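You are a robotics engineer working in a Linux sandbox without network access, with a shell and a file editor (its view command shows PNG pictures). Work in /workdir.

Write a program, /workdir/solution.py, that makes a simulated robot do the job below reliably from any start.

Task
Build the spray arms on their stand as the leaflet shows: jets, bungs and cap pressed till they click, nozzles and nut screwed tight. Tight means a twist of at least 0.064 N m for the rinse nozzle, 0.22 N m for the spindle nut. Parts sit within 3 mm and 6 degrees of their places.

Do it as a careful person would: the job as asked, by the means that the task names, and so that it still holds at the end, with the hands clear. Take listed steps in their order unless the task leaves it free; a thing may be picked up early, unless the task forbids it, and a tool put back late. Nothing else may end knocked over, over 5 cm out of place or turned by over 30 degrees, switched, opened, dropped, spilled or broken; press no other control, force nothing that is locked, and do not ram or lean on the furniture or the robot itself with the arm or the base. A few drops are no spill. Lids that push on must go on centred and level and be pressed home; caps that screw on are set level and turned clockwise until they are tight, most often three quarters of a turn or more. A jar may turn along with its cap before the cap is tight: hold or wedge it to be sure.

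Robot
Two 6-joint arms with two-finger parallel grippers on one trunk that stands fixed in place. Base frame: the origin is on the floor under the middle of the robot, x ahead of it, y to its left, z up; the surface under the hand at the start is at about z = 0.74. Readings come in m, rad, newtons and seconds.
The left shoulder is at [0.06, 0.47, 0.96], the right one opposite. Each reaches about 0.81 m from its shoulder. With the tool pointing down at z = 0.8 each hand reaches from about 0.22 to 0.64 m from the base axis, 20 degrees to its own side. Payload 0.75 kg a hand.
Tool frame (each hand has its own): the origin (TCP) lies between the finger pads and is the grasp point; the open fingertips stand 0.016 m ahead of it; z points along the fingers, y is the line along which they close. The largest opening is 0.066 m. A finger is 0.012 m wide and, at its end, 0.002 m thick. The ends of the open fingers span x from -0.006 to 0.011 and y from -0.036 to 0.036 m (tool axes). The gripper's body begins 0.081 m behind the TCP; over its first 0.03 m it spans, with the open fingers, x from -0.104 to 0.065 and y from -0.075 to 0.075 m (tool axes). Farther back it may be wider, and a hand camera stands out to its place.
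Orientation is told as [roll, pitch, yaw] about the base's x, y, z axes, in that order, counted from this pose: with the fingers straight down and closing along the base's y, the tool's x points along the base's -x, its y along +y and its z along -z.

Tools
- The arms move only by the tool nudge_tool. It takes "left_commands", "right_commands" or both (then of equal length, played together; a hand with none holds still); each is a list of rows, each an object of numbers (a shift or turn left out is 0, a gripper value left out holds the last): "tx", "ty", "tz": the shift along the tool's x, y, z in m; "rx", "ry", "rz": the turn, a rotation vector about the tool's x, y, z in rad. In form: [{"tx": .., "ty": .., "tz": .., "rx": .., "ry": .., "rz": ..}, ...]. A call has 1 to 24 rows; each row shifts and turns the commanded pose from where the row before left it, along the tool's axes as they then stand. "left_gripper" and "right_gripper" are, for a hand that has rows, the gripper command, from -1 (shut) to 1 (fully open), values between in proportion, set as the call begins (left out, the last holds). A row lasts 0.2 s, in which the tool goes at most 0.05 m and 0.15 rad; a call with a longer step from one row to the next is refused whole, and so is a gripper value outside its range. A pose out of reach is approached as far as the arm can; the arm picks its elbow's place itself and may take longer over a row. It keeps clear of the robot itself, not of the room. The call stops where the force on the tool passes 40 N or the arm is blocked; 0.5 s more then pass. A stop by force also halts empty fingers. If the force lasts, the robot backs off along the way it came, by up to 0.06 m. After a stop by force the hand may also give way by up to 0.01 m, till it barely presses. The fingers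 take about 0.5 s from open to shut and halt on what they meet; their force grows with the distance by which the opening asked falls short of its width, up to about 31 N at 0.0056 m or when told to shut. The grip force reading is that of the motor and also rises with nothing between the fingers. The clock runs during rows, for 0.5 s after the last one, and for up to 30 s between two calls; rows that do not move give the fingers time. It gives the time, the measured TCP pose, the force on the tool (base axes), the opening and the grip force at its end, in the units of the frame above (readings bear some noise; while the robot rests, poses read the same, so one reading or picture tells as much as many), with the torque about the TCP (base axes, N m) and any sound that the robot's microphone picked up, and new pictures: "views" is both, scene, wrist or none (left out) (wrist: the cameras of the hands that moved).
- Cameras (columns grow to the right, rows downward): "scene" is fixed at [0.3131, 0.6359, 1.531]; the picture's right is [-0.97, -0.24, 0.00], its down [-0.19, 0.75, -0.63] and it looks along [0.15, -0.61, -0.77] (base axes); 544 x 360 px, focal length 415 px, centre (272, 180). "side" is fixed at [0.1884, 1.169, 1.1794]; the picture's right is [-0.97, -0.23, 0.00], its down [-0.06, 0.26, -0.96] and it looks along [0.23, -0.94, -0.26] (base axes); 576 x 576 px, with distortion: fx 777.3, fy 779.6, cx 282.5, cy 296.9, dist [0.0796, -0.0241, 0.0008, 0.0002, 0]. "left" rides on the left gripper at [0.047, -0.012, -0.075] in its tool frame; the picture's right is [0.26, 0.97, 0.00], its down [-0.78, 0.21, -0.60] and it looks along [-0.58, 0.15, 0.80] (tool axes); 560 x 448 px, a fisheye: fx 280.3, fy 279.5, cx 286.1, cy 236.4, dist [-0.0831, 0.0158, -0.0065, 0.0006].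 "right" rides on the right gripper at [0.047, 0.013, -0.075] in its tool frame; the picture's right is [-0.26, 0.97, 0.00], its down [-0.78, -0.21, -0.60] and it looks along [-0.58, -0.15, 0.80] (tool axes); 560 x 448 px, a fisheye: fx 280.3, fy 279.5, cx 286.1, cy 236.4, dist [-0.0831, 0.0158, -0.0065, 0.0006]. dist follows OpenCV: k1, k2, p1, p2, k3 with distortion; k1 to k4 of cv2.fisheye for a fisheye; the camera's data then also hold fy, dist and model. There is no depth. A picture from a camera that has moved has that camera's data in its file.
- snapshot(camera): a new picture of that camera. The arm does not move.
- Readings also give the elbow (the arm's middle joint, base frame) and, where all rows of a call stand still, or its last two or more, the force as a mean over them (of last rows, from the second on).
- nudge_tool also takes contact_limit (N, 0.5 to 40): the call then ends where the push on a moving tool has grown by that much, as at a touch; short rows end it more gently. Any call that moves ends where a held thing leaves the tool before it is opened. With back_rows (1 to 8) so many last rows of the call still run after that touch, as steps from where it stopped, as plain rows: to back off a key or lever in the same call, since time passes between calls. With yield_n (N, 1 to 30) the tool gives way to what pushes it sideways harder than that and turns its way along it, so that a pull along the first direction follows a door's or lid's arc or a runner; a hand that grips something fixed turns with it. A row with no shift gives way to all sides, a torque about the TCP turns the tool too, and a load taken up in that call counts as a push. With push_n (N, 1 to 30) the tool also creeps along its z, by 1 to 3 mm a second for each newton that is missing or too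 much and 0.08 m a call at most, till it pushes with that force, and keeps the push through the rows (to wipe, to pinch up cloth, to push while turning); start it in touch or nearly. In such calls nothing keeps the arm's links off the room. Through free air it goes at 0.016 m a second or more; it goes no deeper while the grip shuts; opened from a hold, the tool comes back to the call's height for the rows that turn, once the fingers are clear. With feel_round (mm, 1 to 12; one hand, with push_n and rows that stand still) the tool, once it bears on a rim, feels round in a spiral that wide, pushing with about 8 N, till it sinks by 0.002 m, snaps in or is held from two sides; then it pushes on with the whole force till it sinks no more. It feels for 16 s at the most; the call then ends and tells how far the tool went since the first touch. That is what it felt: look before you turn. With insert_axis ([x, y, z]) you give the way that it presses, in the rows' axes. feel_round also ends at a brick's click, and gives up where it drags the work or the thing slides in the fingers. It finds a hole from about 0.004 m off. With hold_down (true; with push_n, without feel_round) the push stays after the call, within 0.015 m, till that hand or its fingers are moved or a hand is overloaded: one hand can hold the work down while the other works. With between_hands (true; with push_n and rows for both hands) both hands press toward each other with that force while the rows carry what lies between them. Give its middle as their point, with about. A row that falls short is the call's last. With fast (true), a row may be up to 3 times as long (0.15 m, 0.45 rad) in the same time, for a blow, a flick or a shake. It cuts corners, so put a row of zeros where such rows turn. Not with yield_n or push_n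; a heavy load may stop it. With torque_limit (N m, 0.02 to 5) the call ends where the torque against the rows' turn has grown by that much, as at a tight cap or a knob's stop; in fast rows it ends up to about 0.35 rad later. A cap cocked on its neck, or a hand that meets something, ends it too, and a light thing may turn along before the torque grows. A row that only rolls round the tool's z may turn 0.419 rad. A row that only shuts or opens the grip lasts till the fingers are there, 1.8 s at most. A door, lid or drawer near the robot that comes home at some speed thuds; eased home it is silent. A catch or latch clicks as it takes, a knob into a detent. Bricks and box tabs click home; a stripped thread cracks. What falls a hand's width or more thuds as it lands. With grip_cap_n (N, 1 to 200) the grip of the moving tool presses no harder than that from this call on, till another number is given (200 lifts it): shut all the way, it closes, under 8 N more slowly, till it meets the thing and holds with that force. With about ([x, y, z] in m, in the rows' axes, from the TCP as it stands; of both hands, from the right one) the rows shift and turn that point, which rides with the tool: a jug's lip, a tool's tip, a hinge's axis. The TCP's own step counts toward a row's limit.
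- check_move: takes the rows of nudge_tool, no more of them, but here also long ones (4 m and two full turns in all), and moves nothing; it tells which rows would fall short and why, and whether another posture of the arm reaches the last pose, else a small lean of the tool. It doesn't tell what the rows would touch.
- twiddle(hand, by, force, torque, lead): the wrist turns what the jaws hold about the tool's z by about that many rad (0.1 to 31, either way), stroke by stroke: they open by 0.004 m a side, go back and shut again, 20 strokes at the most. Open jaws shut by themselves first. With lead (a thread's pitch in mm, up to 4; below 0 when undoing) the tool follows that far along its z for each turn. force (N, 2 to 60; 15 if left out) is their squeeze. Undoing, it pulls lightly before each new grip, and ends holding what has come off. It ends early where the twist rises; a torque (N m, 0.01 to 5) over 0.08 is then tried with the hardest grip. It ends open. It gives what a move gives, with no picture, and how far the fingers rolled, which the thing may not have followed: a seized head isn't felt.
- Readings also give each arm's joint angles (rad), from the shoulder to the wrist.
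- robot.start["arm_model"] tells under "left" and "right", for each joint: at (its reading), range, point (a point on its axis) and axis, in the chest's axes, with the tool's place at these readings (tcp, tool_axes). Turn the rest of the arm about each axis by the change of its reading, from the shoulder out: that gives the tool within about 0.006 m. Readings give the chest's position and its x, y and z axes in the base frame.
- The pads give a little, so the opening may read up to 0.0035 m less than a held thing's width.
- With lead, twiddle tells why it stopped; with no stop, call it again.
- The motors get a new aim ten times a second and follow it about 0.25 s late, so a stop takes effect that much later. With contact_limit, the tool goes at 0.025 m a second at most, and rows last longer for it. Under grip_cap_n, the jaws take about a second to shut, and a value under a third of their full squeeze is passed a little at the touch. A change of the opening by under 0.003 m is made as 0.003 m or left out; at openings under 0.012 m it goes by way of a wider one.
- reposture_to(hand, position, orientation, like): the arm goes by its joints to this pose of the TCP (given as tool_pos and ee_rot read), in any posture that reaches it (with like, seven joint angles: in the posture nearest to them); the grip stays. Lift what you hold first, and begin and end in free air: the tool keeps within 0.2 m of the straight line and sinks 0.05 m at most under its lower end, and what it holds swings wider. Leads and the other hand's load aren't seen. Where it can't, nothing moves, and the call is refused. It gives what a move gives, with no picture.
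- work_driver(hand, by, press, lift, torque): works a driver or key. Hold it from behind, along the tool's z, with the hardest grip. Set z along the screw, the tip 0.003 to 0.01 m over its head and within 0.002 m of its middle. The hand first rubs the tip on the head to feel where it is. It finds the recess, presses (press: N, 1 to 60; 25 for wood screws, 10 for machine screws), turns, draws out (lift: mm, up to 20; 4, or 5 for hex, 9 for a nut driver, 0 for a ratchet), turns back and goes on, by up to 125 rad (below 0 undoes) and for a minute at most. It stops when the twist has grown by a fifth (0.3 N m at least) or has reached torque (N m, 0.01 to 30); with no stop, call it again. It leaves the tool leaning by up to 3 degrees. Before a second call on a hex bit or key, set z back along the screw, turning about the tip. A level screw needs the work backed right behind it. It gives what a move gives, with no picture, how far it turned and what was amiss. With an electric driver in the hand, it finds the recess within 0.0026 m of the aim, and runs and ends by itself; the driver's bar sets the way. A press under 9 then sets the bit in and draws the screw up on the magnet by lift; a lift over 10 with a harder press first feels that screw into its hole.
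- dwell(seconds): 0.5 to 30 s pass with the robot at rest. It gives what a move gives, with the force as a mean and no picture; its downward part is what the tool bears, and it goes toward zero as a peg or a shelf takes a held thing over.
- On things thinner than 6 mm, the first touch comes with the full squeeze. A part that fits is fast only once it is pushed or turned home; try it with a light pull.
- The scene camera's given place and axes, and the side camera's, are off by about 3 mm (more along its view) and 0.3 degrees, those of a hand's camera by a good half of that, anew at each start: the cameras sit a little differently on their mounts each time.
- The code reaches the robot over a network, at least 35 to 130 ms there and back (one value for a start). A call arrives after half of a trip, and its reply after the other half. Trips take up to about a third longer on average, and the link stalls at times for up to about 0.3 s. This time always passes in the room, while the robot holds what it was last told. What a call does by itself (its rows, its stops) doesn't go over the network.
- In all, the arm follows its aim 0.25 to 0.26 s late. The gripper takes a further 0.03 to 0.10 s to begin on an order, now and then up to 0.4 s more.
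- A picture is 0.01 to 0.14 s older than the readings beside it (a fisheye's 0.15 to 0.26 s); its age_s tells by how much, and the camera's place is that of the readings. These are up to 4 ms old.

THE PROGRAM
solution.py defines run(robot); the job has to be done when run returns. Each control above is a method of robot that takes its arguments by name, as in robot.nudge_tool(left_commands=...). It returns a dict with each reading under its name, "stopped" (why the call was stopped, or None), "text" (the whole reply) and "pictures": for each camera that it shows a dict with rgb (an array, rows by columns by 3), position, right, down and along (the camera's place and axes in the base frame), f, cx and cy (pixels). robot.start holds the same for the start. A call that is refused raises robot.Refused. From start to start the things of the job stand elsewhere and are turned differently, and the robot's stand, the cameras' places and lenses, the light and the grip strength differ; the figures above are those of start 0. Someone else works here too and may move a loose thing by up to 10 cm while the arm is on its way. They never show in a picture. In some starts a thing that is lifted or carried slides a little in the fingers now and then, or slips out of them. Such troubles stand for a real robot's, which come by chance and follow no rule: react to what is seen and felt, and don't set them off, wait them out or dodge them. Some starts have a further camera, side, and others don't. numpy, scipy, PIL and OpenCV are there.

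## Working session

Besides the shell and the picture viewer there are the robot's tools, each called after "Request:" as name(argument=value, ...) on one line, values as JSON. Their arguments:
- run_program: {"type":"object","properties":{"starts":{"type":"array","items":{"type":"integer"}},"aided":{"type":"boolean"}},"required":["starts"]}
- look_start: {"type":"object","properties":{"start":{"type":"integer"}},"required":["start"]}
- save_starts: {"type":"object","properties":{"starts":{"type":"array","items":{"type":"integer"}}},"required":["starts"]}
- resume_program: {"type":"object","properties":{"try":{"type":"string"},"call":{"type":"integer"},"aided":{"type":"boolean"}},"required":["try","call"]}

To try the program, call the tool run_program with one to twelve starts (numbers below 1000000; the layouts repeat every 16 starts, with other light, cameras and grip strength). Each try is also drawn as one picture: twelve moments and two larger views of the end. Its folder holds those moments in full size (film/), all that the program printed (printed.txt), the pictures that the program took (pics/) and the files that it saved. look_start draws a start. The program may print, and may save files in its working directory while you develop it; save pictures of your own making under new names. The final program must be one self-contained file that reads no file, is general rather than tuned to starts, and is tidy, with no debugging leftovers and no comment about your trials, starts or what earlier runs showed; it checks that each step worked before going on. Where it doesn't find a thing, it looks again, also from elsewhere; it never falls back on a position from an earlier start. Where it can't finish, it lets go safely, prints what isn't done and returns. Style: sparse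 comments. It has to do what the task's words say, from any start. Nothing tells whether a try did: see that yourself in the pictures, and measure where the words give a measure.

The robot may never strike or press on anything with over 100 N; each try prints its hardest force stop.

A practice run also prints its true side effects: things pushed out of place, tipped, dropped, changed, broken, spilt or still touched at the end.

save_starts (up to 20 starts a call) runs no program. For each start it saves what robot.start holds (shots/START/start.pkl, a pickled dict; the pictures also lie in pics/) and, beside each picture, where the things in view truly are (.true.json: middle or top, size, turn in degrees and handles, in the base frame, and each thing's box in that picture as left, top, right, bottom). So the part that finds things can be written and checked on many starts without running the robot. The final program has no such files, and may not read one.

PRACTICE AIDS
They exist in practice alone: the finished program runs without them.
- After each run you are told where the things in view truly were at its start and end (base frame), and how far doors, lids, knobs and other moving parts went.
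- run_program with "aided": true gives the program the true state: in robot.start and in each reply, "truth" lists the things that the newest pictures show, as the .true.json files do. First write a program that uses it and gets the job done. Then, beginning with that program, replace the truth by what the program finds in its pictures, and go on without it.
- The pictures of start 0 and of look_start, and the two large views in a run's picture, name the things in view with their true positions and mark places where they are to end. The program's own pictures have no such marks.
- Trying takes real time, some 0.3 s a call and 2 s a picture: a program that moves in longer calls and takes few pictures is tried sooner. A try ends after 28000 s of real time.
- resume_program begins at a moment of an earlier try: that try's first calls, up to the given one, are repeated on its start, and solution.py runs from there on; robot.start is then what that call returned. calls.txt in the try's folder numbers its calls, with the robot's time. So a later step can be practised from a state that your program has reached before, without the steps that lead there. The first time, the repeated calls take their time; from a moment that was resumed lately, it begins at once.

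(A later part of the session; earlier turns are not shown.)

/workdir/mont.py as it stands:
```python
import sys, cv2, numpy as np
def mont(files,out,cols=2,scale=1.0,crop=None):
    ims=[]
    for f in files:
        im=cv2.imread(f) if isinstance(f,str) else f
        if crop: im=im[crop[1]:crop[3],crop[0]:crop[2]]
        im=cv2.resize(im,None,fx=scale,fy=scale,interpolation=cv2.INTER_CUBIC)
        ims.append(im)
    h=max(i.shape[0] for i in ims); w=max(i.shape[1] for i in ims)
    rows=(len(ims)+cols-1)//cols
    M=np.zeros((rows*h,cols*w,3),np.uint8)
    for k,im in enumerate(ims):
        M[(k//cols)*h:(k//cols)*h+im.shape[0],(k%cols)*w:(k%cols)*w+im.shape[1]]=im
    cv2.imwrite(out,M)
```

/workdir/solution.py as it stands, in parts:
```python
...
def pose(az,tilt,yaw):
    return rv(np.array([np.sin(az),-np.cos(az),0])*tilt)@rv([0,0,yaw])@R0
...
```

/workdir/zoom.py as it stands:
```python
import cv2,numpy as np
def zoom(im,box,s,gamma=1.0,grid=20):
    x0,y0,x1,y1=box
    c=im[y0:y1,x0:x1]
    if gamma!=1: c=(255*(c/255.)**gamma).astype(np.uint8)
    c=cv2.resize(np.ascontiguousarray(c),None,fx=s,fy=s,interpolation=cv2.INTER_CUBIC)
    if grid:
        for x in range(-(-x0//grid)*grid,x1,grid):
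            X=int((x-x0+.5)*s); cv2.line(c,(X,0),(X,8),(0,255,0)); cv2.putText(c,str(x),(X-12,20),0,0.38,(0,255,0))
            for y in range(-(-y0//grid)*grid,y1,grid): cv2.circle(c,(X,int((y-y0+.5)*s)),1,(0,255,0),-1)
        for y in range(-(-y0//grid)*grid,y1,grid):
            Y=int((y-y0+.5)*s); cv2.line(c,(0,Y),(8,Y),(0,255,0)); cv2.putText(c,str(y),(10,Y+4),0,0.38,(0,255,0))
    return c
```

```bash
mkdir -p /workdir/src; cd /workdir; cat > src/a_base.py <<'E'
"""Builds the spray arm set on its stand, in the order of the leaflet."""
import cv2
import numpy as np
from scipy import ndimage
from scipy.spatial.transform import Rotation

MM = 1e-3
DEG = np.pi / 180
TABLE = 0.74
EX, EY, EZ = np.eye(3)
DOWN = np.diag([-1.0, 1.0, -1.0])
norm = np.linalg.norm


def unit(v):
    return v / (norm(v, axis=-1, keepdims=True) + 1e-12)


def turn(v):
    return cv2.Rodrigues(np.asarray(v, float))[0]


def turn_of(R):
    return Rotation.from_matrix(R).as_rotvec()


def turn_between(a, b):
    c = np.cross(a, b)
    if norm(c) < 1e-9:
        return np.eye(3) if a @ b > 0 else turn(np.pi * unit(np.cross(a, [0.6, 0.8, 0.01])))
    return turn(unit(c) * np.arctan2(norm(c), a @ b))


def frame(p=(0, 0, 0), R=None):
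    T = np.eye(4)
    T[:3, 3] = p
    if R is not None:
        T[:3, :3] = R
    return T


def flat(x, y, z, yaw):
    return frame((x, y, z), turn(EZ * yaw))


def inv(T):
    return frame(-T[:3, :3].T @ T[:3, 3], T[:3, :3].T)


def apply(T, P):
    return np.asarray(P) @ T[:3, :3].T + T[:3, 3]


def moved(T, d):
    """T shifted by d[:3] and turned by d[3:] about its own origin, in the outer axes."""
    return frame(T[:3, 3] + d[:3], turn(d[3:]) @ T[:3, :3])


def gap(A, B):
    return np.r_[A[:3, 3] - B[:3, 3], turn_of(A[:3, :3] @ B[:3, :3].T)]


def heading(v):
    return np.arctan2(v[1], v[0])


def along(a):
    return np.array([np.cos(a), np.sin(a), 0.0])


def wrap(a, period=2 * np.pi):
    return (a + period / 2) % period - period / 2


E
cat > vis0.py <<'E'
exec(open('/workdir/src/a_base.py').read())
class Shape:
    def __init__(s):
        s.boxes=[];s.rounds=[];s.P=[];s.D=[];s.tag=[]
    def line(s,a,b,step=3*MM,tag=0):
        a=np.array(a,float);b=np.array(b,float);n=max(1,int(round(norm(b-a)/step)))
        for t in (np.arange(n)+.5)/n: s.P.append(a+(b-a)*t);s.D.append(unit(b-a));s.tag.append(tag)
    def circle(s,c,r,n=24,tag=0):
        for a in np.arange(n)*2*np.pi/n: s.P.append(np.array(c)+r*along(a));s.D.append(along(a+np.pi/2));s.tag.append(tag)
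class Eye:
    def __init__(s,pic):
        s.pic=pic;s.rgb=pic['rgb'].astype(np.float32)
        s.T=frame(pic['position'],np.array([pic['right'],pic['down'],pic['along']]).T)
        U,_,V=np.linalg.svd(s.T[:3,:3]);s.T[:3,:3]=U@V
        s.k=pic['dist'];s.f=np.array([pic['f'],pic['fy']]);s.c=np.array([pic['cx'],pic['cy']])
    def pix(s,C):
        r=np.hypot(C[:,0],C[:,1])+1e-12;t=np.arctan2(r,C[:,2]);t2=t*t;k=s.k
        return C[:,:2]*(t*(1+t2*(k[0]+t2*(k[1]+t2*(k[2]+t2*k[3]))))/r)[:,None]*s.f+s.c
    def project(s,P,T=None): return s.pix(apply(inv(s.T if T is None else T),np.atleast_2d(P)))
    def rays(s,uv):
        d=(np.atleast_2d(uv)-s.c)/s.f;r=np.hypot(*d.T)+1e-12;t=r.copy();k=s.k
        for _ in range(12):
            t2=t*t;t=r/(1+t2*(k[0]+t2*(k[1]+t2*(k[2]+t2*k[3]))))
        return np.c_[d*(np.sin(t)/r)[:,None],np.cos(t)]
E
python3 -c "
from vis0 import *
import pickle
from mont import *; from zoom import *
st,L=pickle.load(open('runs/005_start0/log.pkl','rb'))
S=[l for l in L if l['r'].get('pictures')]
ims=[]
for k,box in ((0,(210,10,470,220)),(9,(50,10,350,250)),(10,(140,50,420,280)),(5,(180,120,440,340))):
    ims.append(zoom(S[k]['r']['pictures']['right']['rgb'][:,:,::-1],box,3.3,0.6,20))
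mont(ims,'v/a.png',2)
"
```

```text
(no output)
```

View /workdir/v/a.png

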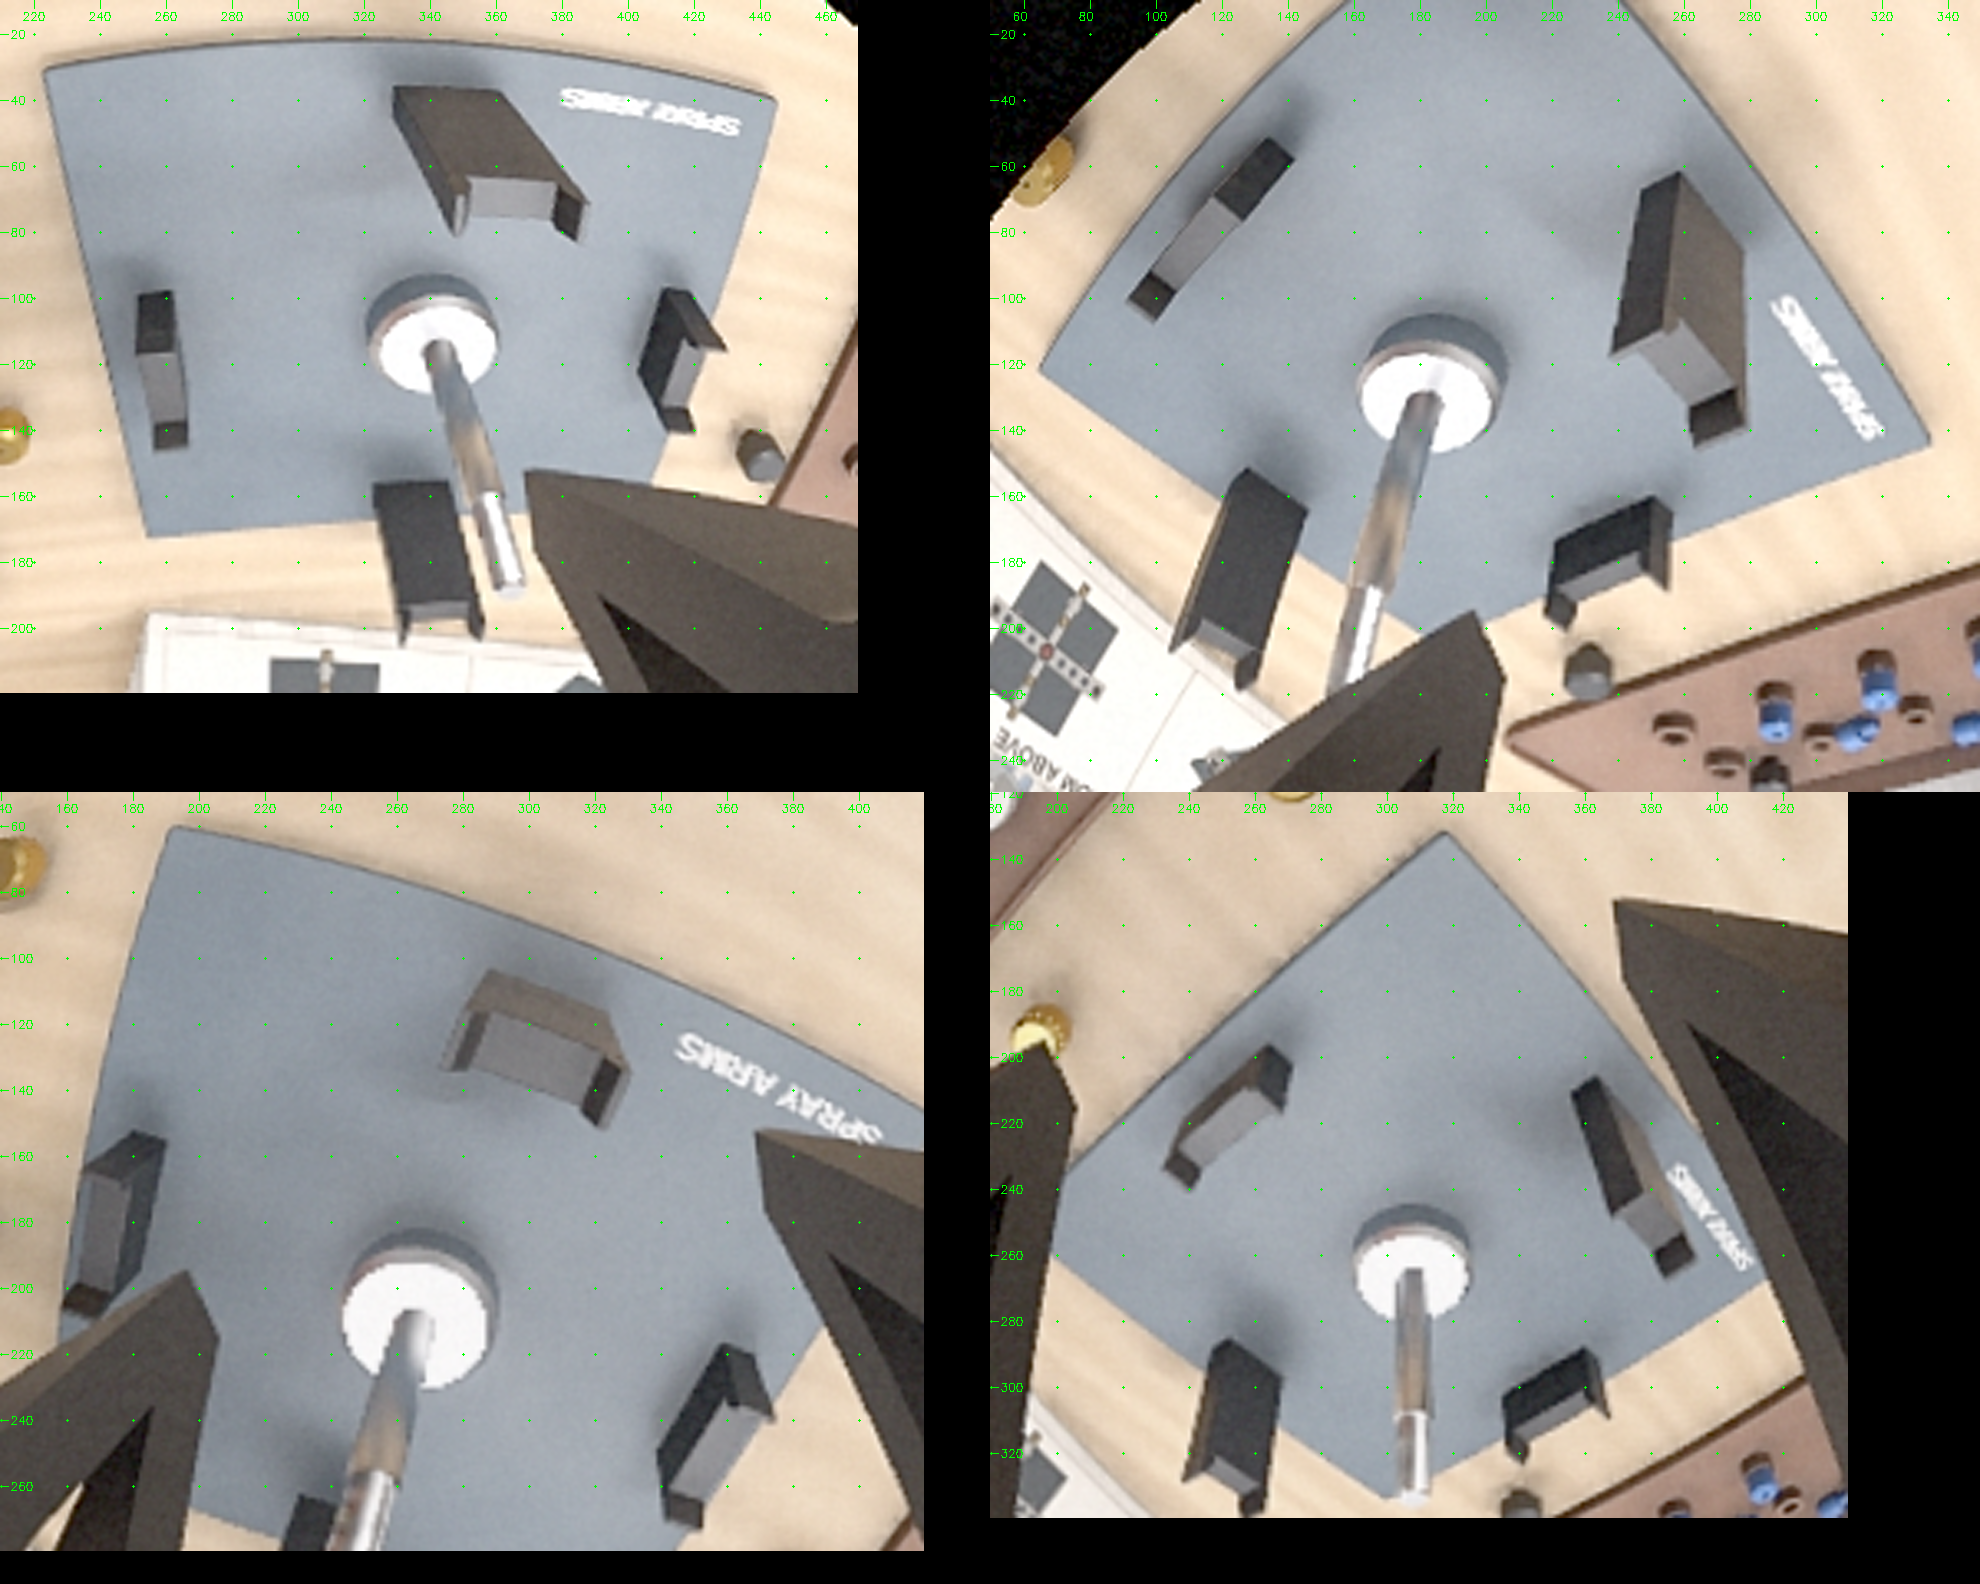

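```bash
cd /workdir; cat > src/b_shape.py <<'E'
class Shape:
    """A thing's edges (to fit to pictures) and its solids (which hide edges), in its own frame."""

    def __init__(self):
        self.points, self.tangents, self.weights = np.zeros((0, 3)), np.zeros((0, 3)), np.zeros(0)
        self.limbs, self.boxes, self.drums = [], [], []

    def add(self, points, tangents, weight):
        self.points = np.vstack([self.points, points])
        self.tangents = np.vstack([self.tangents, tangents])
        self.weights = np.r_[self.weights, np.full(len(points), weight)]

    def line(self, a, b, step=4 * MM, weight=1.0):
        a, b = np.array(a, float), np.array(b, float)
        n = max(1, int(round(norm(b - a) / step)))
        self.add(a + np.outer((np.arange(n) + 0.5) / n, b - a), np.tile(unit(b - a), (n, 1)), weight)

    def path(self, corners, **how):
        for a, b in zip(corners, corners[1:]):
            self.line(a, b, **how)

    def circle(self, r, z, at=(0, 0), n=24, weight=1.0, arc=(0, 2 * np.pi)):
        a = arc[0] + (np.arange(n) + 0.5) * (arc[1] - arc[0]) / n
        c, s = np.cos(a), np.sin(a)
        self.add(np.c_[at[0] + r * c, at[1] + r * s, np.full(n, z)], np.c_[-s, c, 0 * a], weight)

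    def drum(self, r0, z0, r1, z1, at=(0, 0), n=6, weight=1.0):
        self.drums.append((at[0], at[1], min(r0, r1), z0, z1))
        if n:
            self.limbs.append((at[0], at[1], r0, z0, r1, z1, n, weight))

    def box(self, lo, hi):
        self.boxes.append((np.minimum(lo, hi), np.maximum(lo, hi)))

    def edges(self, eye):
        """Edge points, their directions and weights, as seen from the point eye."""
        P, D, W = [self.points], [self.tangents], [self.weights]
        for x, y, r0, z0, r1, z1, n, weight in self.limbs:
            d = np.hypot(eye[0] - x, eye[1] - y)
            c = (r0 + (r1 - r0) * (eye[2] - z0) / (z1 - z0)) / max(d, 1e-6)
            if abs(c) > 0.9:
                continue
            for side in (-1, 1):
                u = along(np.arctan2(eye[1] - y, eye[0] - x) + side * np.arccos(c))
                a, b = u * r0 + (x, y, z0), u * r1 + (x, y, z1)
                P.append(a + np.outer((np.arange(n) + 0.5) / n, b - a))
                D.append(np.tile(unit(b - a), (n, 1)))
                W.append(np.full(n, weight))
        return np.vstack(P), np.vstack(D), np.concatenate(W)

    def hides(self, eye, P, grow=-0.15 * MM):
        """Which of the points lie behind one of the solids."""
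        d = P - eye
        d = np.where(np.abs(d) < 1e-9, 1e-9, d)
        hidden = np.zeros(len(P), bool)
        for lo, hi in self.boxes:
            a, b = (lo - grow - eye) / d, (hi + grow - eye) / d
            t0, t1 = np.minimum(a, b).max(1), np.maximum(a, b).min(1)
            hidden |= (t0 < t1) & (t0 < 1) & (t1 > 0)
        A = d[:, 0] ** 2 + d[:, 1] ** 2
        for x, y, r, z0, z1 in self.drums:
            ox, oy = eye[0] - x, eye[1] - y
            B = ox * d[:, 0] + oy * d[:, 1]
            disc = B * B - A * (ox * ox + oy * oy - (r + grow) ** 2)
            root = np.sqrt(np.maximum(disc, 0))
            a, b = (z0 - grow - eye[2]) / d[:, 2], (z1 + grow - eye[2]) / d[:, 2]
            t0 = np.maximum((-B - root) / A, np.minimum(a, b))
            t1 = np.minimum((-B + root) / A, np.maximum(a, b))
            hidden |= (disc > 0) & (t0 < t1) & (t0 < 1) & (t1 > 0)
        return hidden


E
cat > src/c_eye.py <<'E'
FINGER = [np.array(piece) * MM for piece in (
    [(11, 0, 15.3), (2, 0, 15.3), (11, 2, 15.3), (2, 2, 15.3), (-6, 0, -8), (-21.5, 6, -55), (-21.5, 24, -55),
     (21, 5.4, -37.5), (22, 17, -36), (22, 6, -62), (22, 24, -62)],
    [(x, y, z) for y in (5.5, 24.5) for x, z in ((21, -38), (26, -43), (28, -49), (27.5, -55), (22, -61), (22, -85),
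                                                   (-22, -85), (-22, -60))])]


class Eye:
    """A picture of a hand's fisheye camera. T is the camera's pose, mount its pose on the tool."""

    def __init__(self, picture, mount, opening):
        self.rgb = picture["rgb"].astype(np.float32)
        self.k = picture["dist"]
        self.f = np.array([picture["f"], picture["fy"]])
        self.c = np.array([picture["cx"], picture["cy"]])
        self.size = np.array(self.rgb.shape[1::-1])
        self.tone = cv2.GaussianBlur(255 * ((self.rgb + 6) / 261) ** 0.7, (0, 0), 0.6)
        self.mount, self.opening = mount, opening
        self.T = None
        self.distances = None
        self.mask_fingers()

    def mask_fingers(self):
        w, h = self.size
        rim = np.zeros((h, w), np.uint8)
        cv2.circle(rim, tuple(int(round(c)) for c in self.c), int(0.985 * self.f[0]), 1, -1)
        rim[:2], rim[-2:], rim[:, :2], rim[:, -2:] = 0, 0, 0, 0
        fingers = np.zeros((h, w), np.uint8)
        t = np.linspace(0, 1, 12, endpoint=False)[None, :, None]
        for side in (-1, 1):
            for piece in FINGER:
                C = apply(inv(self.mount), (piece + EY * self.opening / 2) * (1, side, 1))
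                C = C / np.maximum(C[:, 2:], 2 * MM) * (1, 1, 0) + EZ
                hull = C[cv2.convexHull(C[:, :2].astype(np.float32), returnPoints=False)[:, 0]]
                hull = unit(hull)
                outline = (hull[:, None] * (1 - t) + np.roll(hull, -1, 0)[:, None] * t).reshape(-1, 3)
                cv2.fillPoly(fingers, [np.round(self.pixels(outline)).astype(np.int32)], 1)
        self.rim = rim > 0
        self.room = cv2.distanceTransform(rim & (1 - fingers), cv2.DIST_L2, 3)

    def pixels(self, C):
        r = np.hypot(C[:, 0], C[:, 1]) + 1e-12
        t = np.arctan2(r, C[:, 2])
        return C[:, :2] * (t * self.stretch(np.minimum(t, 1.5)) / r)[:, None] * self.f + self.c

    def stretch(self, t):
        t2, k = t * t, self.k
        return 1 + t2 * (k[0] + t2 * (k[1] + t2 * (k[2] + t2 * k[3])))

    def project(self, P):
        return self.pixels(apply(inv(self.T), np.atleast_2d(P)))

    def rays(self, uv):
        d = (np.atleast_2d(uv) - self.c) / self.f
        r = np.hypot(d[:, 0], d[:, 1]) + 1e-12
        t = r
        for _ in range(8):
            t = r / self.stretch(np.minimum(t, 1.5))
        return np.c_[d * (np.sin(t) / r)[:, None], np.cos(t)]

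    def on_level(self, uv, z):
        d = self.rays(uv) @ self.T[:3, :3].T
        return self.T[:3, 3] + d * ((z - self.T[2, 3]) / np.minimum(d[:, 2], -1e-3))[:, None]

    @staticmethod
    def sample(image, uv):
        uv = np.asarray(uv, np.float32)
        grid = uv.reshape(len(uv), -1, 2)
        return cv2.remap(image, grid[..., 0], grid[..., 1], cv2.INTER_LINEAR).reshape(uv.shape[:-1] + image.shape[2:])

    def clear(self, uv, margin=3.0):
        return self.sample(self.room, uv) > margin if len(uv) else np.zeros(0, bool)

    def edge_distances(self):
        """For eight edge directions, each pixel's distance from the nearest edge of about that direction."""
        if self.distances is None:
            smooth = cv2.GaussianBlur(self.tone, (0, 0), 0.8)
            gx, gy = cv2.Sobel(smooth, cv2.CV_32F, 1, 0), cv2.Sobel(smooth, cv2.CV_32F, 0, 1)
            best = (gx * gx + gy * gy).argmax(2)[..., None]
            gx, gy = (np.take_along_axis(g, best, 2)[..., 0] for g in (gx, gy))
            edge = cv2.Canny(gx.astype(np.int16), gy.astype(np.int16), 22, 48, L2gradient=True) > 0
            edge &= self.room > 2
            angle = np.arctan2(gy, gx)
            self.distances = np.array([
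                cv2.distanceTransform((~(edge & (np.abs(wrap(angle - b * np.pi / 8, np.pi)) < 0.3))).astype(np.uint8),
                                      cv2.DIST_L2, 3) for b in range(8)])
        return self.distances

    def crossings(self, uv, normal, reach):
        """Offsets along the normals at which the colour changes most, and how strongly."""
        s = np.arange(-reach - 1, reach + 1.01, 0.5)
        line = uv[:, None] + normal[:, None] * s[None, :, None]
        side = (normal[:, ::-1] * (-1, 1))[:, None]
        profile = sum(self.sample(self.tone, line + k * side) for k in (-1, 0, 1)) / 3
        g = norm(profile[:, 2:] - profile[:, :-2], axis=2)
        a, b, c = g[:, :-2], g[:, 1:-1], g[:, 2:]
        peak = np.where((b >= a) & (b > c) & (self.sample(self.room, line[:, 2:-2]) > 1.5), b, 0)
        top = np.argsort(-peak, 1)[:, :3]
        offset = s[2:-2] + 0.25 * (a - c) / np.minimum(a - 2 * b + c, -1e-6)
        return np.take_along_axis(offset, top, 1), np.take_along_axis(peak, top, 1)


class Sight:
    """The visible edges of a shape in a picture; pose(x) is the shape's pose in the camera's frame."""

    def __init__(self, eye, shape, pose, covers=lambda x: ()):
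        self.eye, self.shape, self.pose, self.covers = eye, shape, pose, covers

    def select(self, x):
        T = self.pose(x)
        origin = inv(T)[:3, 3]
        P, D, W = self.shape.edges(origin)
        C = apply(T, P)
        uv = self.eye.pixels(C)
        keep = self.eye.clear(uv) & (C[:, 2] > 5 * MM)
        keep[keep] = ~self.shape.hides(origin, P[keep])
        for shape, U in self.covers(x):
            U = inv(U)
            keep[keep] = ~shape.hides(U[:3, 3], apply(U, C[keep]), 0.6 * MM)
        t = self.eye.pixels(apply(T, P + 1e-4 * D)) - uv
        keep &= norm(t, axis=1) * norm(C, axis=1) > 0.15 * 1e-4 * self.eye.f[0]
        self.P, self.weight, self.normal = P[keep], W[keep], unit(t[keep])[:, ::-1] * (1, -1)
        return len(self.P)

    def pixels(self, x):
        return self.eye.pixels(apply(self.pose(x), self.P))

    def slopes(self, x, steps):
        uv = self.pixels(x)
        return uv, np.stack([(self.pixels(x + d) - uv) / norm(d) for d in np.diag(steps)], 2)


class Fit:
    """Lays the edges of shapes on pictures. The unknowns x start at zero and have the given spread."""

    def __init__(self, sights, spread):
        self.sights = sights
        self.prior = np.diag(np.square(spread)) if np.ndim(spread) == 1 else spread
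        self.steps = np.full(len(self.prior), 1e-5)
        self.x = np.zeros(len(self.prior))
        self.cov, self.share, self.count, self.rms = self.prior, 0.0, 0, np.inf

    def search(self, rounds=2, tries=2500):
        """Rough search over the whole spread."""
        rng = np.random.default_rng(0)
        information = np.linalg.inv(self.prior)
        root = np.linalg.cholesky(self.prior)
        for k in range(rounds):
            terms = []
            for s in self.sights:
                if s.select(self.x):
                    pick = rng.permutation(len(s.P))[:160]
                    uv, J = s.slopes(self.x, self.steps)
                    bins = np.round(np.arctan2(s.normal[:, 1], s.normal[:, 0]) * 8 / np.pi).astype(int) % 8
                    terms.append((s.eye, uv[pick], J[pick].astype(np.float32), bins[pick],
                                  s.weight[pick] * len(s.P) / len(pick)))
            if not terms:
                return self
            total = sum(t[4].sum() for t in terms)
            X = self.x + rng.standard_normal((tries, len(self.x))) @ root.T * (1.0 if k == 0 else 0.35)
            X[0] = self.x
            for cap in (9, 6, 4, 3, 2.5):
                cost = 0.0015 * np.einsum("ij,jk,ik->i", X, information, X)
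                for eye, uv, J, bins, weight in terms:
                    at = uv[:, :, None] + 0.5 + J @ (X - self.x).T.astype(np.float32)
                    u = np.clip(at[:, 0], 0, eye.size[0] - 1).astype(int)
                    v = np.clip(at[:, 1], 0, eye.size[1] - 1).astype(int)
                    d = np.minimum(eye.edge_distances()[bins[:, None], v, u] / cap, 1)
                    cost = cost + weight @ np.where(eye.room[v, u] > 2, d, 0.75) / total
                best = X[np.argsort(cost)[:25]]
                local = np.cov(best.T) + 0.002 * self.prior
                noise = rng.standard_normal((tries // 3, len(self.x))) @ np.linalg.cholesky(np.atleast_2d(local)).T
                X = np.vstack([best, best[rng.integers(0, 25, len(noise))] + 0.4 * noise])
            self.x = best[0]
        return self

    def refine(self, reaches=(5, 3, 2)):
        information = np.linalg.inv(self.prior)
        for reach in reaches:
            seen = [s for s in self.sights if s.select(self.x)]
            if not seen:
                self.share, self.count = 0.0, 0
                return self
            found = []
            for s in seen:
                uv, J = s.slopes(self.x, self.steps)
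                found.append((np.einsum("ij,ijk->ik", s.normal, J), s.weight, *s.eye.crossings(uv, s.normal, reach)))
            J, weight, offset, strength = (np.concatenate(part) for part in zip(*found))
            rows, step = np.arange(len(J)), np.zeros(len(self.x))
            for scale in np.geomspace(0.7 * reach, max(0.22 * reach, 0.5), 5):
                miss = offset - (J @ step)[:, None]
                pick = (np.minimum(strength, 60) / (1 + (miss / scale) ** 2)).argmax(1)
                r, g = miss[rows, pick], strength[rows, pick]
                w = weight * np.clip((g - 3) / 12, 0, 1) / (1 + (r / scale) ** 2) ** 2 / max(scale, 0.8) ** 2
                H = J.T @ (J * w[:, None]) + information
                step = step + np.linalg.solve(H, J.T @ (w * r) - information @ (self.x + step))
            self.x = self.x + step
            hit = (np.abs(r) < 1.0) & (g > 5)
            self.cov, self.count = np.linalg.inv(H), int(hit.sum())
            self.share = float(weight @ hit / weight.sum())
            self.rms = float(np.sqrt(np.mean(r[hit] ** 2))) if hit.any() else np.inf
            self.hits = np.split(hit, np.cumsum([len(s.P) for s in seen])[:-1])
            for s, h in zip(seen, self.hits):
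                s.hit = h
        return self


E
cat > dev.py <<'E'
import glob,pickle,time,sys
for _f in sorted(glob.glob('/workdir/src/[a-y]*.py')): exec(compile(open(_f).read(),_f,'exec'))
from mont import mont
from zoom import zoom
np.set_printoptions(precision=3,suppress=True,linewidth=200)
def tool_of(r,h): return frame(r[h+'_tool_pos'],Rotation.from_euler('xyz',r[h+'_ee_rot']).as_matrix()@DOWN)
def cam_of(p):
    U,_,V=np.linalg.svd(np.array([p['right'],p['down'],p['along']]).T); return frame(p['position'],U@V)
def eye_of(r,h):
    p=r['pictures'][h]; T=cam_of(p); e=Eye(p,inv(tool_of(r,h))@T,r[h+'_grip_width']); e.T=T; return e
def draw(fit,s=2,box=None,gamma=0.7,eye=None):
    eye=eye or fit.sights[0].eye
    im=eye.rgb[:,:,::-1].astype(np.uint8).copy()
    pts=[]
    for g in fit.sights:
        if g.eye is eye and g.select(fit.x):
            uv=g.pixels(fit.x); o,st=eye.crossings(uv,g.normal,2); hit=((np.abs(o)<1)&(st>5)).any(1); pts+=list(zip(uv,hit))
    if box is None:
        U=np.array([p[0] for p in pts]) if pts else np.array([[0,0],[560,448]]); box=(*np.maximum(U.min(0)-15,0).astype(int),*np.minimum(U.max(0)+15,eye.size).astype(int))
    if s>20: s=s/max(box[2]-box[0],box[3]-box[1])
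    im[(eye.room>0)&(eye.room<1.2)]=(255,128,0)
    c=zoom(im,box,s,gamma,0)
    for uv,hit in pts: cv2.circle(c,tuple(np.round((uv-box[:2]+.5)*s*4-2).astype(int)),4,(0,230,0) if hit else (0,0,255),-1,cv2.LINE_AA,2)
    return c
E
cat > cal1.py <<'E'
from dev import *
G=dict(pz=4,lowx=90,lowt=6,loww=22,lowz=28,lowe=36,lowi=17,highx=90,hight=6,highw=16,highz=66,highe=74,highi=11,br=20,bz=18,btr=18,btz=20,sr=6,sz=92,tr=5,tz=121)
def stand(G):
    g={k:v*MM for k,v in G.items()}; s=Shape(); h=0.11; z=g['pz']
    s.path([(h,h,z),(-h,h,z),(-h,-h,z),(h,-h,z),(h,h,z)],step=h/22)
    s.box((-h,-h,0),(h,h,z))
    for n,u,v in (('low',EX,EY),('high',EY,EX)):
        x,t,w,top,ear,inner=(g[n+k] for k in 'xtwzei')
        for sg in (-1,1):
            P=lambda a,b,c:sg*u*(x+a*t)+v*b+EZ*c
            s.box(P(-1,-w,z),P(1,w,top))
            for b in (-1,1):
                s.box(P(-1,b*w,top),P(1,b*(inner+w)/2,(top+ear)/2))
                s.line(P(-1,b*w,ear),P(1,b*w,ear),t/2); s.line(P(-1,b*inner,top),P(1,b*inner,top),t/2); s.line(P(-1,b*w,z),P(1,b*w,z),t/2,0.5)
            for a in (-1,1):
                s.line(P(a,-inner,top),P(a,inner,top),inner/4); s.line(P(a,-w,z),P(a,w,z),w/4,0.5)
                for b in (-1,1):
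                    s.line(P(a,b*w,z),P(a,b*w,ear),(ear-z)/10); s.line(P(a,b*w,ear),P(a,b*inner,top),(ear-top)/2)
    s.circle(g['br'],z,weight=0.5);s.drum(g['br'],z,g['br'],g['bz'],n=3,weight=.5);s.circle(g['btr'],g['btz'],n=36)
    s.drum(g['sr'],g['btz'],g['sr'],g['sz'],n=16,weight=.5);s.drum(g['tr'],g['sz'],g['tr'],g['tz'],n=8,weight=.5);s.circle(g['tr'],g['tz'],n=12)
    return s
if __name__=='__main__':
    st,L=pickle.load(open('runs/005_start0/log.pkl','rb'))
    S=[l for l in L if l['r'].get('pictures')]
    t=[t for t in st['truth'] if 'stand' in t['name']][0]; TS=flat(*t['centre'][:2],TABLE,t['yaw']*DEG)
    sh=stand(G); ims=[]
    for l in S[:11]+S[40:41]:
        e=eye_of(l['r'],l['hand']); t0=time.time()
        f=Fit([Sight(e,sh,lambda x:inv(moved(e.T,x))@TS)],[.006]*3+[.05]*3).search().refine((6,4,3,2))
        print(f.x*[1e3,1e3,1e3,57,57,57],f.share,f.rms,time.time()-t0); ims.append(draw(f,480))
    mont(ims,'v/a.png',4)
E
python3 cal1.py
```

```text
[ 1.349 -5.057 -2.904 -1.791 -1.333  2.709] 0.827485380116959 0.41810903100245744 0.38567638397216797
[ 2.467 -3.999 -2.887 -0.911 -0.936  3.497] 0.8507462686567164 0.4569734039351472 0.4008212089538574
[-0.768 -3.787 -2.915 -1.943 -1.068  2.927] 0.8650627615062761 0.4249471790738931 0.3204836845397949
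[ 1.918 -4.987 -2.926 -1.294 -0.865  3.194] 0.8148148148148148 0.47297775779447554 0.28006815910339355
[ 3.113 -4.296  0.218 -0.912 -0.318  3.322] 0.7954545454545454 0.3903935899960162 0.2775614261627197
[ 3.303 -4.628  0.231 -0.979 -0.058  3.251] 0.790224032586558 0.3629912641155596 0.2708611488342285
[ 0.969 -1.956 -1.157 -1.094 -0.838  3.116] 0.8488372093023255 0.33451513224156154 0.27268505096435547
[ 1.633 -4.836 -3.082 -0.872 -0.533  3.157] 0.8399044205495818 0.4388560488350724 0.2726104259490967
[ 1.572 -5.735 -3.932 -1.127 -0.865  3.353] 0.785809906291834 0.48468356482100533 0.2543489933013916
[ 1.905 -3.952 -2.111 -1.082 -1.149  3.569] 0.802672147995889 0.44108992376555745 0.26546144485473633
[ 0.231 -1.961 -1.539 -1.053 -0.678  3.049] 0.8135416666666667 0.3309850868075703 0.2650947570800781
[ 0.111 -0.661 -6.569  2.918 -2.908  0.317] 0.8465396188565697 0.3928967361826317 0.26767945289611816
```

View /workdir/v/a.png

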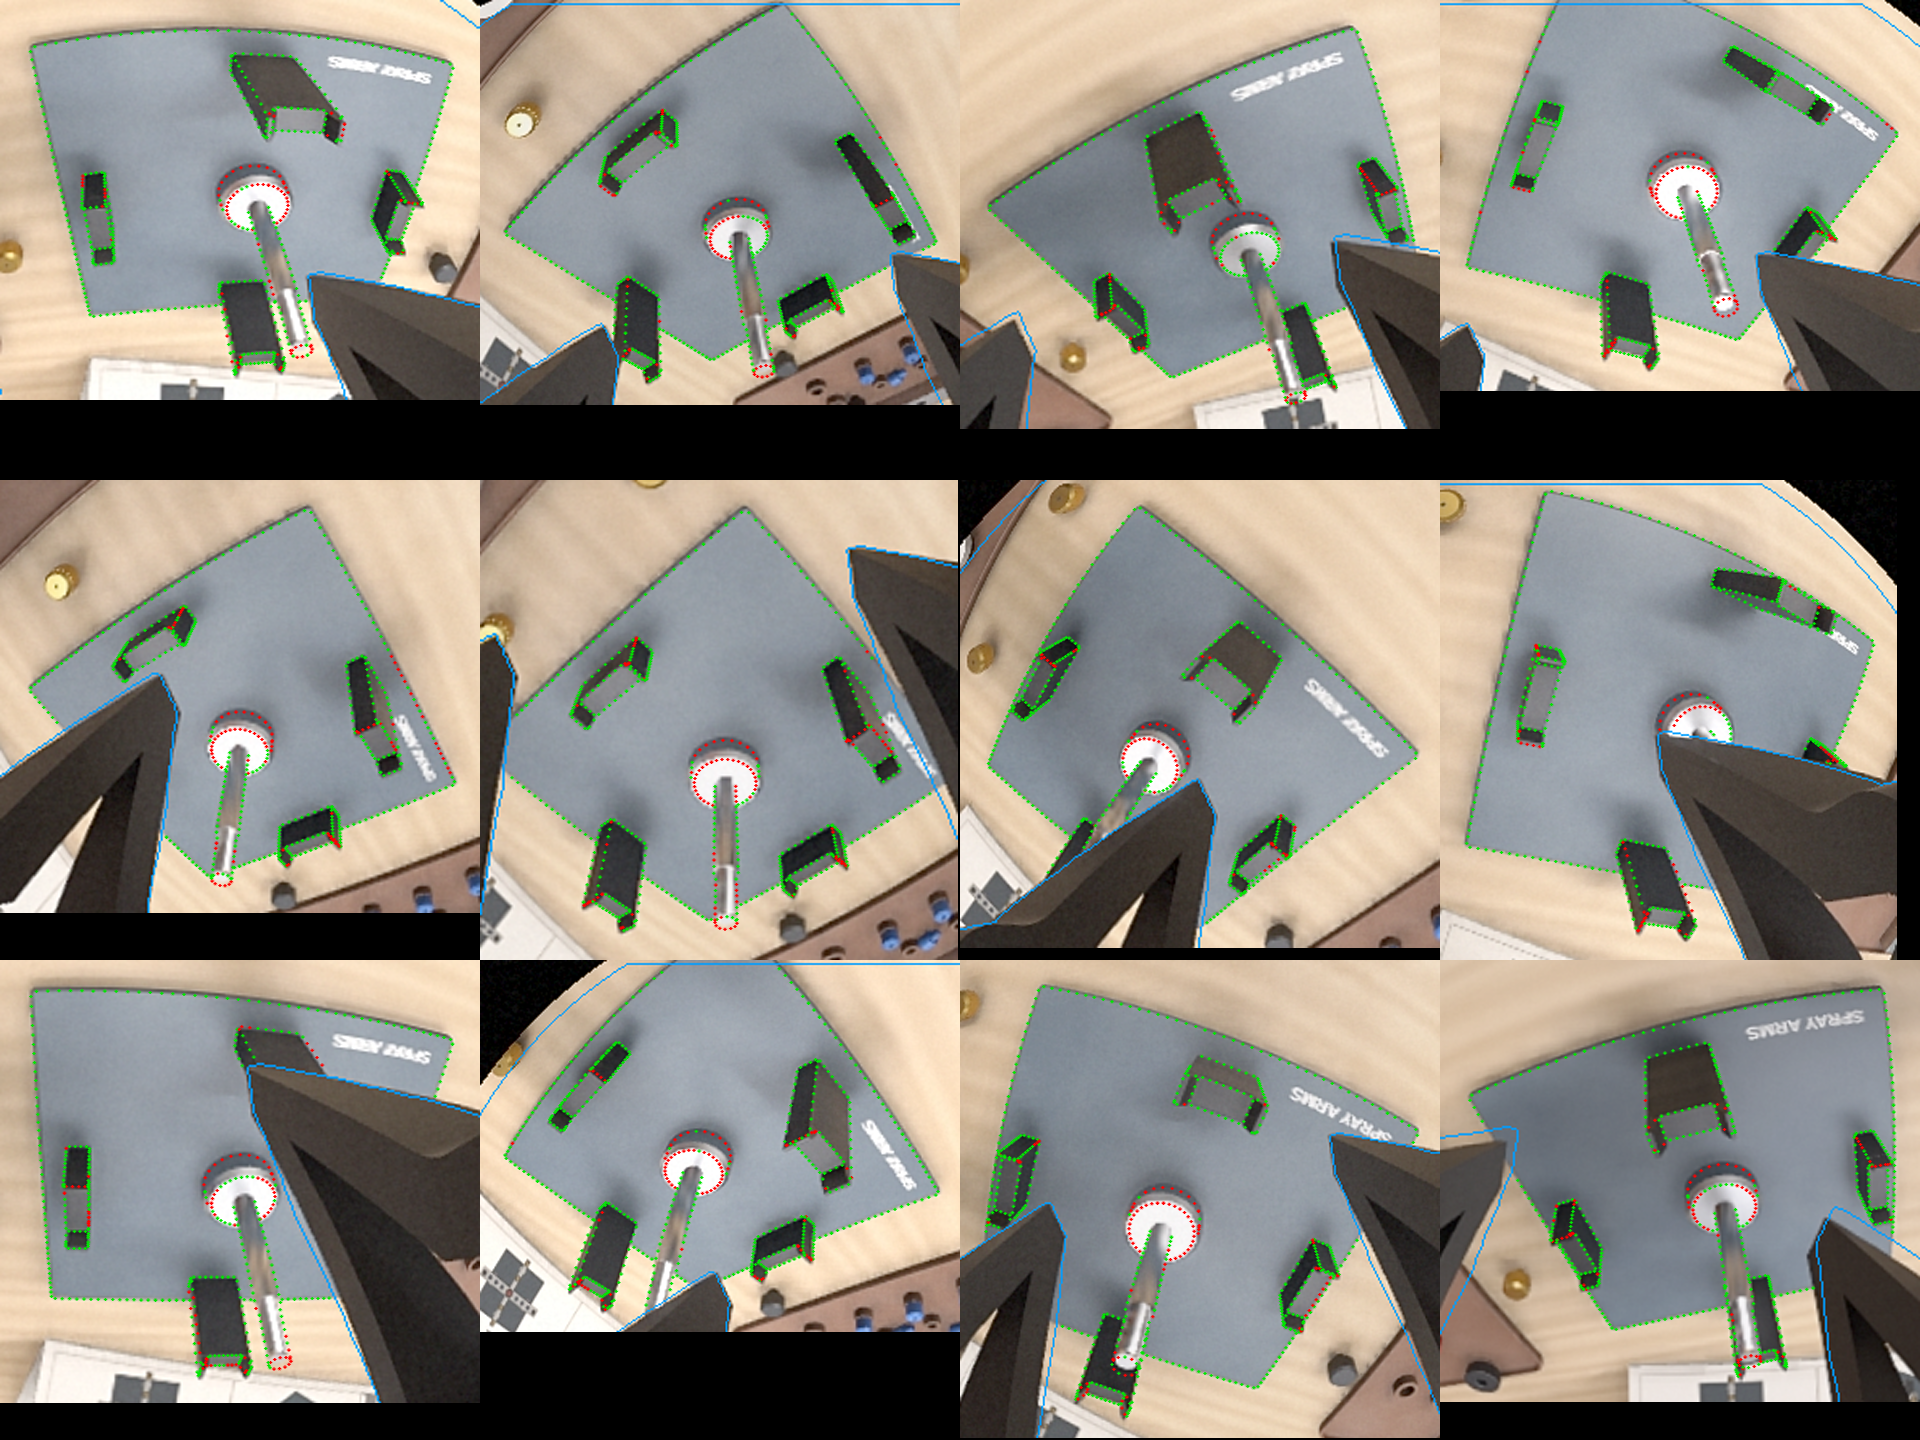

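```bash
cd /workdir; cat >> dev.py <<'E'
def bundle(shape_fn,G,free,fits,reaches=(4,3,3,2,2,1.5),which=0,gp=3.0):
    """refine geometry dict G (mm) over fits; sight `which` of each fit uses shape_fn(G)"""
    G=dict(G); n=len(free)
    for reach in reaches:
        sh=shape_fn(G); alt=[shape_fn({**G,k:G[k]+0.01}) for k in free]; data=[]
        for f in fits:
            ss=f.sights if which is None else [f.sights[which]]
            for s in ss: s.shape=sh
            f.refine((reach,))
            rows=[]
            for s in ss:
                if not s.select(f.x): continue
                T=s.pose(f.x); o=inv(T)[:3,3]; P0=sh.edges(o)[0]
                idx=np.array([np.argmin(norm(P0-p,axis=1)) for p in s.P])
                uv,J=s.slopes(f.x,f.steps); J=np.einsum('ij,ijk->ik',s.normal,J)
                Jg=[]
                for a in alt:
                    Pa=a.edges(o)[0]
                    Jg.append(((s.eye.pixels(apply(T,Pa[idx]))-uv)*s.normal).sum(1)/0.01 if len(Pa)==len(P0) else np.zeros(len(idx)))
                rows.append((J,np.array(Jg).T,s.weight,*s.eye.crossings(uv,s.normal,reach)))
            if rows: data.append([np.concatenate(p) for p in zip(*rows)]+[np.linalg.inv(f.prior),np.zeros(len(f.x))])
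        dg=np.zeros(n)
        for scale in np.geomspace(.7*reach,max(.2*reach,.45),5):
            H=np.eye(n)/gp**2; b=-dg/gp**2; keep=[];allr=[]
            for d in data:
                J,Jg,W,off,stg,I,dx=d; miss=off-(J@dx+Jg@dg)[:,None]; pick=(np.minimum(stg,60)/(1+(miss/scale)**2)).argmax(1); ar=np.arange(len(J))
                r=miss[ar,pick]; w=W*np.clip((stg[ar,pick]-3)/12,0,1)/(1+(r/scale)**2)**2
                A=np.linalg.inv(J.T@(J*w[:,None])+I); B=J.T@(Jg*w[:,None]); c=J.T@(w*r)
                H+=Jg.T@(Jg*w[:,None])-B.T@A@B; b+=Jg.T@(w*r)-B.T@A@c; keep.append((A,B,c)); allr.append(r)
            s_=np.linalg.solve(H,b); dg+=s_
            for d,(A,B,c) in zip(data,keep): d[6]=d[6]+A@(c-B@s_)
        for k,v in zip(free,dg): G[k]+=v
        allr=np.concatenate(allr)
    print('median |r|',np.median(np.abs(allr)),'inl',np.mean(np.abs(allr)<1))
    print({k:round(float(v),2) for k,v in G.items()}); print('sd',{k:round(float(v),2) for k,v in zip(free,np.sqrt(np.diag(np.linalg.inv(H))))})
    return G
E
sed -i 's/    s.box((-h,-h,0),(h,h,z))/    s.box((-h,-h,0),(h,h,z)); s.path([(h,h,0),(-h,h,0),(-h,-h,0),(h,-h,0),(h,h,0)],step=h\/22,weight=0.4)/' cal1.py
cat > cal2.py <<'E'
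from cal1 import *
G.update(br=21,btr=19.5,tz=118,bz=14,btz=16,pz=6)
for k in ('lowz','lowe','highz','highe','sz'): G[k]+=2
fits=[];meta=[]
for s0 in (0,2,9):
    st,L=pickle.load(open(f'runs/005_start{s0}/log.pkl','rb'))
    t=[t for t in st['truth'] if 'stand' in t['name']][0]; TS=flat(*t['centre'][:2],TABLE,t['yaw']*DEG)
    sh=stand(G)
    for h in ('right','left'):
      for l in [l for l in L if l['r'].get('pictures') and l['hand']==h][:26]:
        e=eye_of(l['r'],h)
        f=Fit([Sight(e,sh,lambda x,e=e,TS=TS:inv(moved(e.T,x))@TS)],[.006]*3+[.05]*3).search().refine((6,4,3,2)); e.distances=None
        if f.share>0.5: fits.append(f); meta.append((s0,h,{k:v for k,v in l['r'].items() if k!='pictures'},l['p'],l['R'],e.T,st['arm_model'][h]))
        else: print('bad',s0,h,f.share)
    del L
G=bundle(stand,G,list(G),fits[::2])
for f in fits: f.sights[0].shape=stand(G); f.refine((3,2,1.5))
print(np.percentile([f.share for f in fits],[0,10,50,100]))
pickle.dump([(m,f.x,f.cov) for m,f in zip(meta,fits)],open('poses.pkl','wb'))
mont([draw(f,480) for f in fits[::20]],'v/a.png',4)
E
time python3 cal2.py
```

```text
median |r| 0.26437245496404665 inl 0.8866832870784138
{'pz': 6.05, 'lowx': 89.3, 'lowt': 5.86, 'loww': 21.39, 'lowz': 29.88, 'lowe': 39.35, 'lowi': 17.46, 'highx': 89.34, 'hight': 5.79, 'highw': 15.49, 'highz': 67.95, 'highe': 77.66, 'highi': 11.16, 'br': 21.68, 'bz': 14.0, 'btr': 21.7, 'btz': 18.71, 'sr': 5.83, 'sz': 94.01, 'tr': 4.71, 'tz': 119.97}
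sd {'pz': 0.15, 'lowx': 0.03, 'lowt': 0.02, 'loww': 0.03, 'lowz': 0.15, 'lowe': 0.17, 'lowi': 0.06, 'highx': 0.03, 'hight': 0.02, 'highw': 0.03, 'highz': 0.15, 'highe': 0.18, 'highi': 0.05, 'br': 0.06, 'bz': 3.0, 'btr': 0.04, 'btz': 0.16, 'sr': 0.04, 'sz': 3.0, 'tr': 0.05, 'tz': 0.17}
[0.755 0.814 0.878 0.941]
real	1m21.494s
user	1m8.681s
sys	0m13.220s
```

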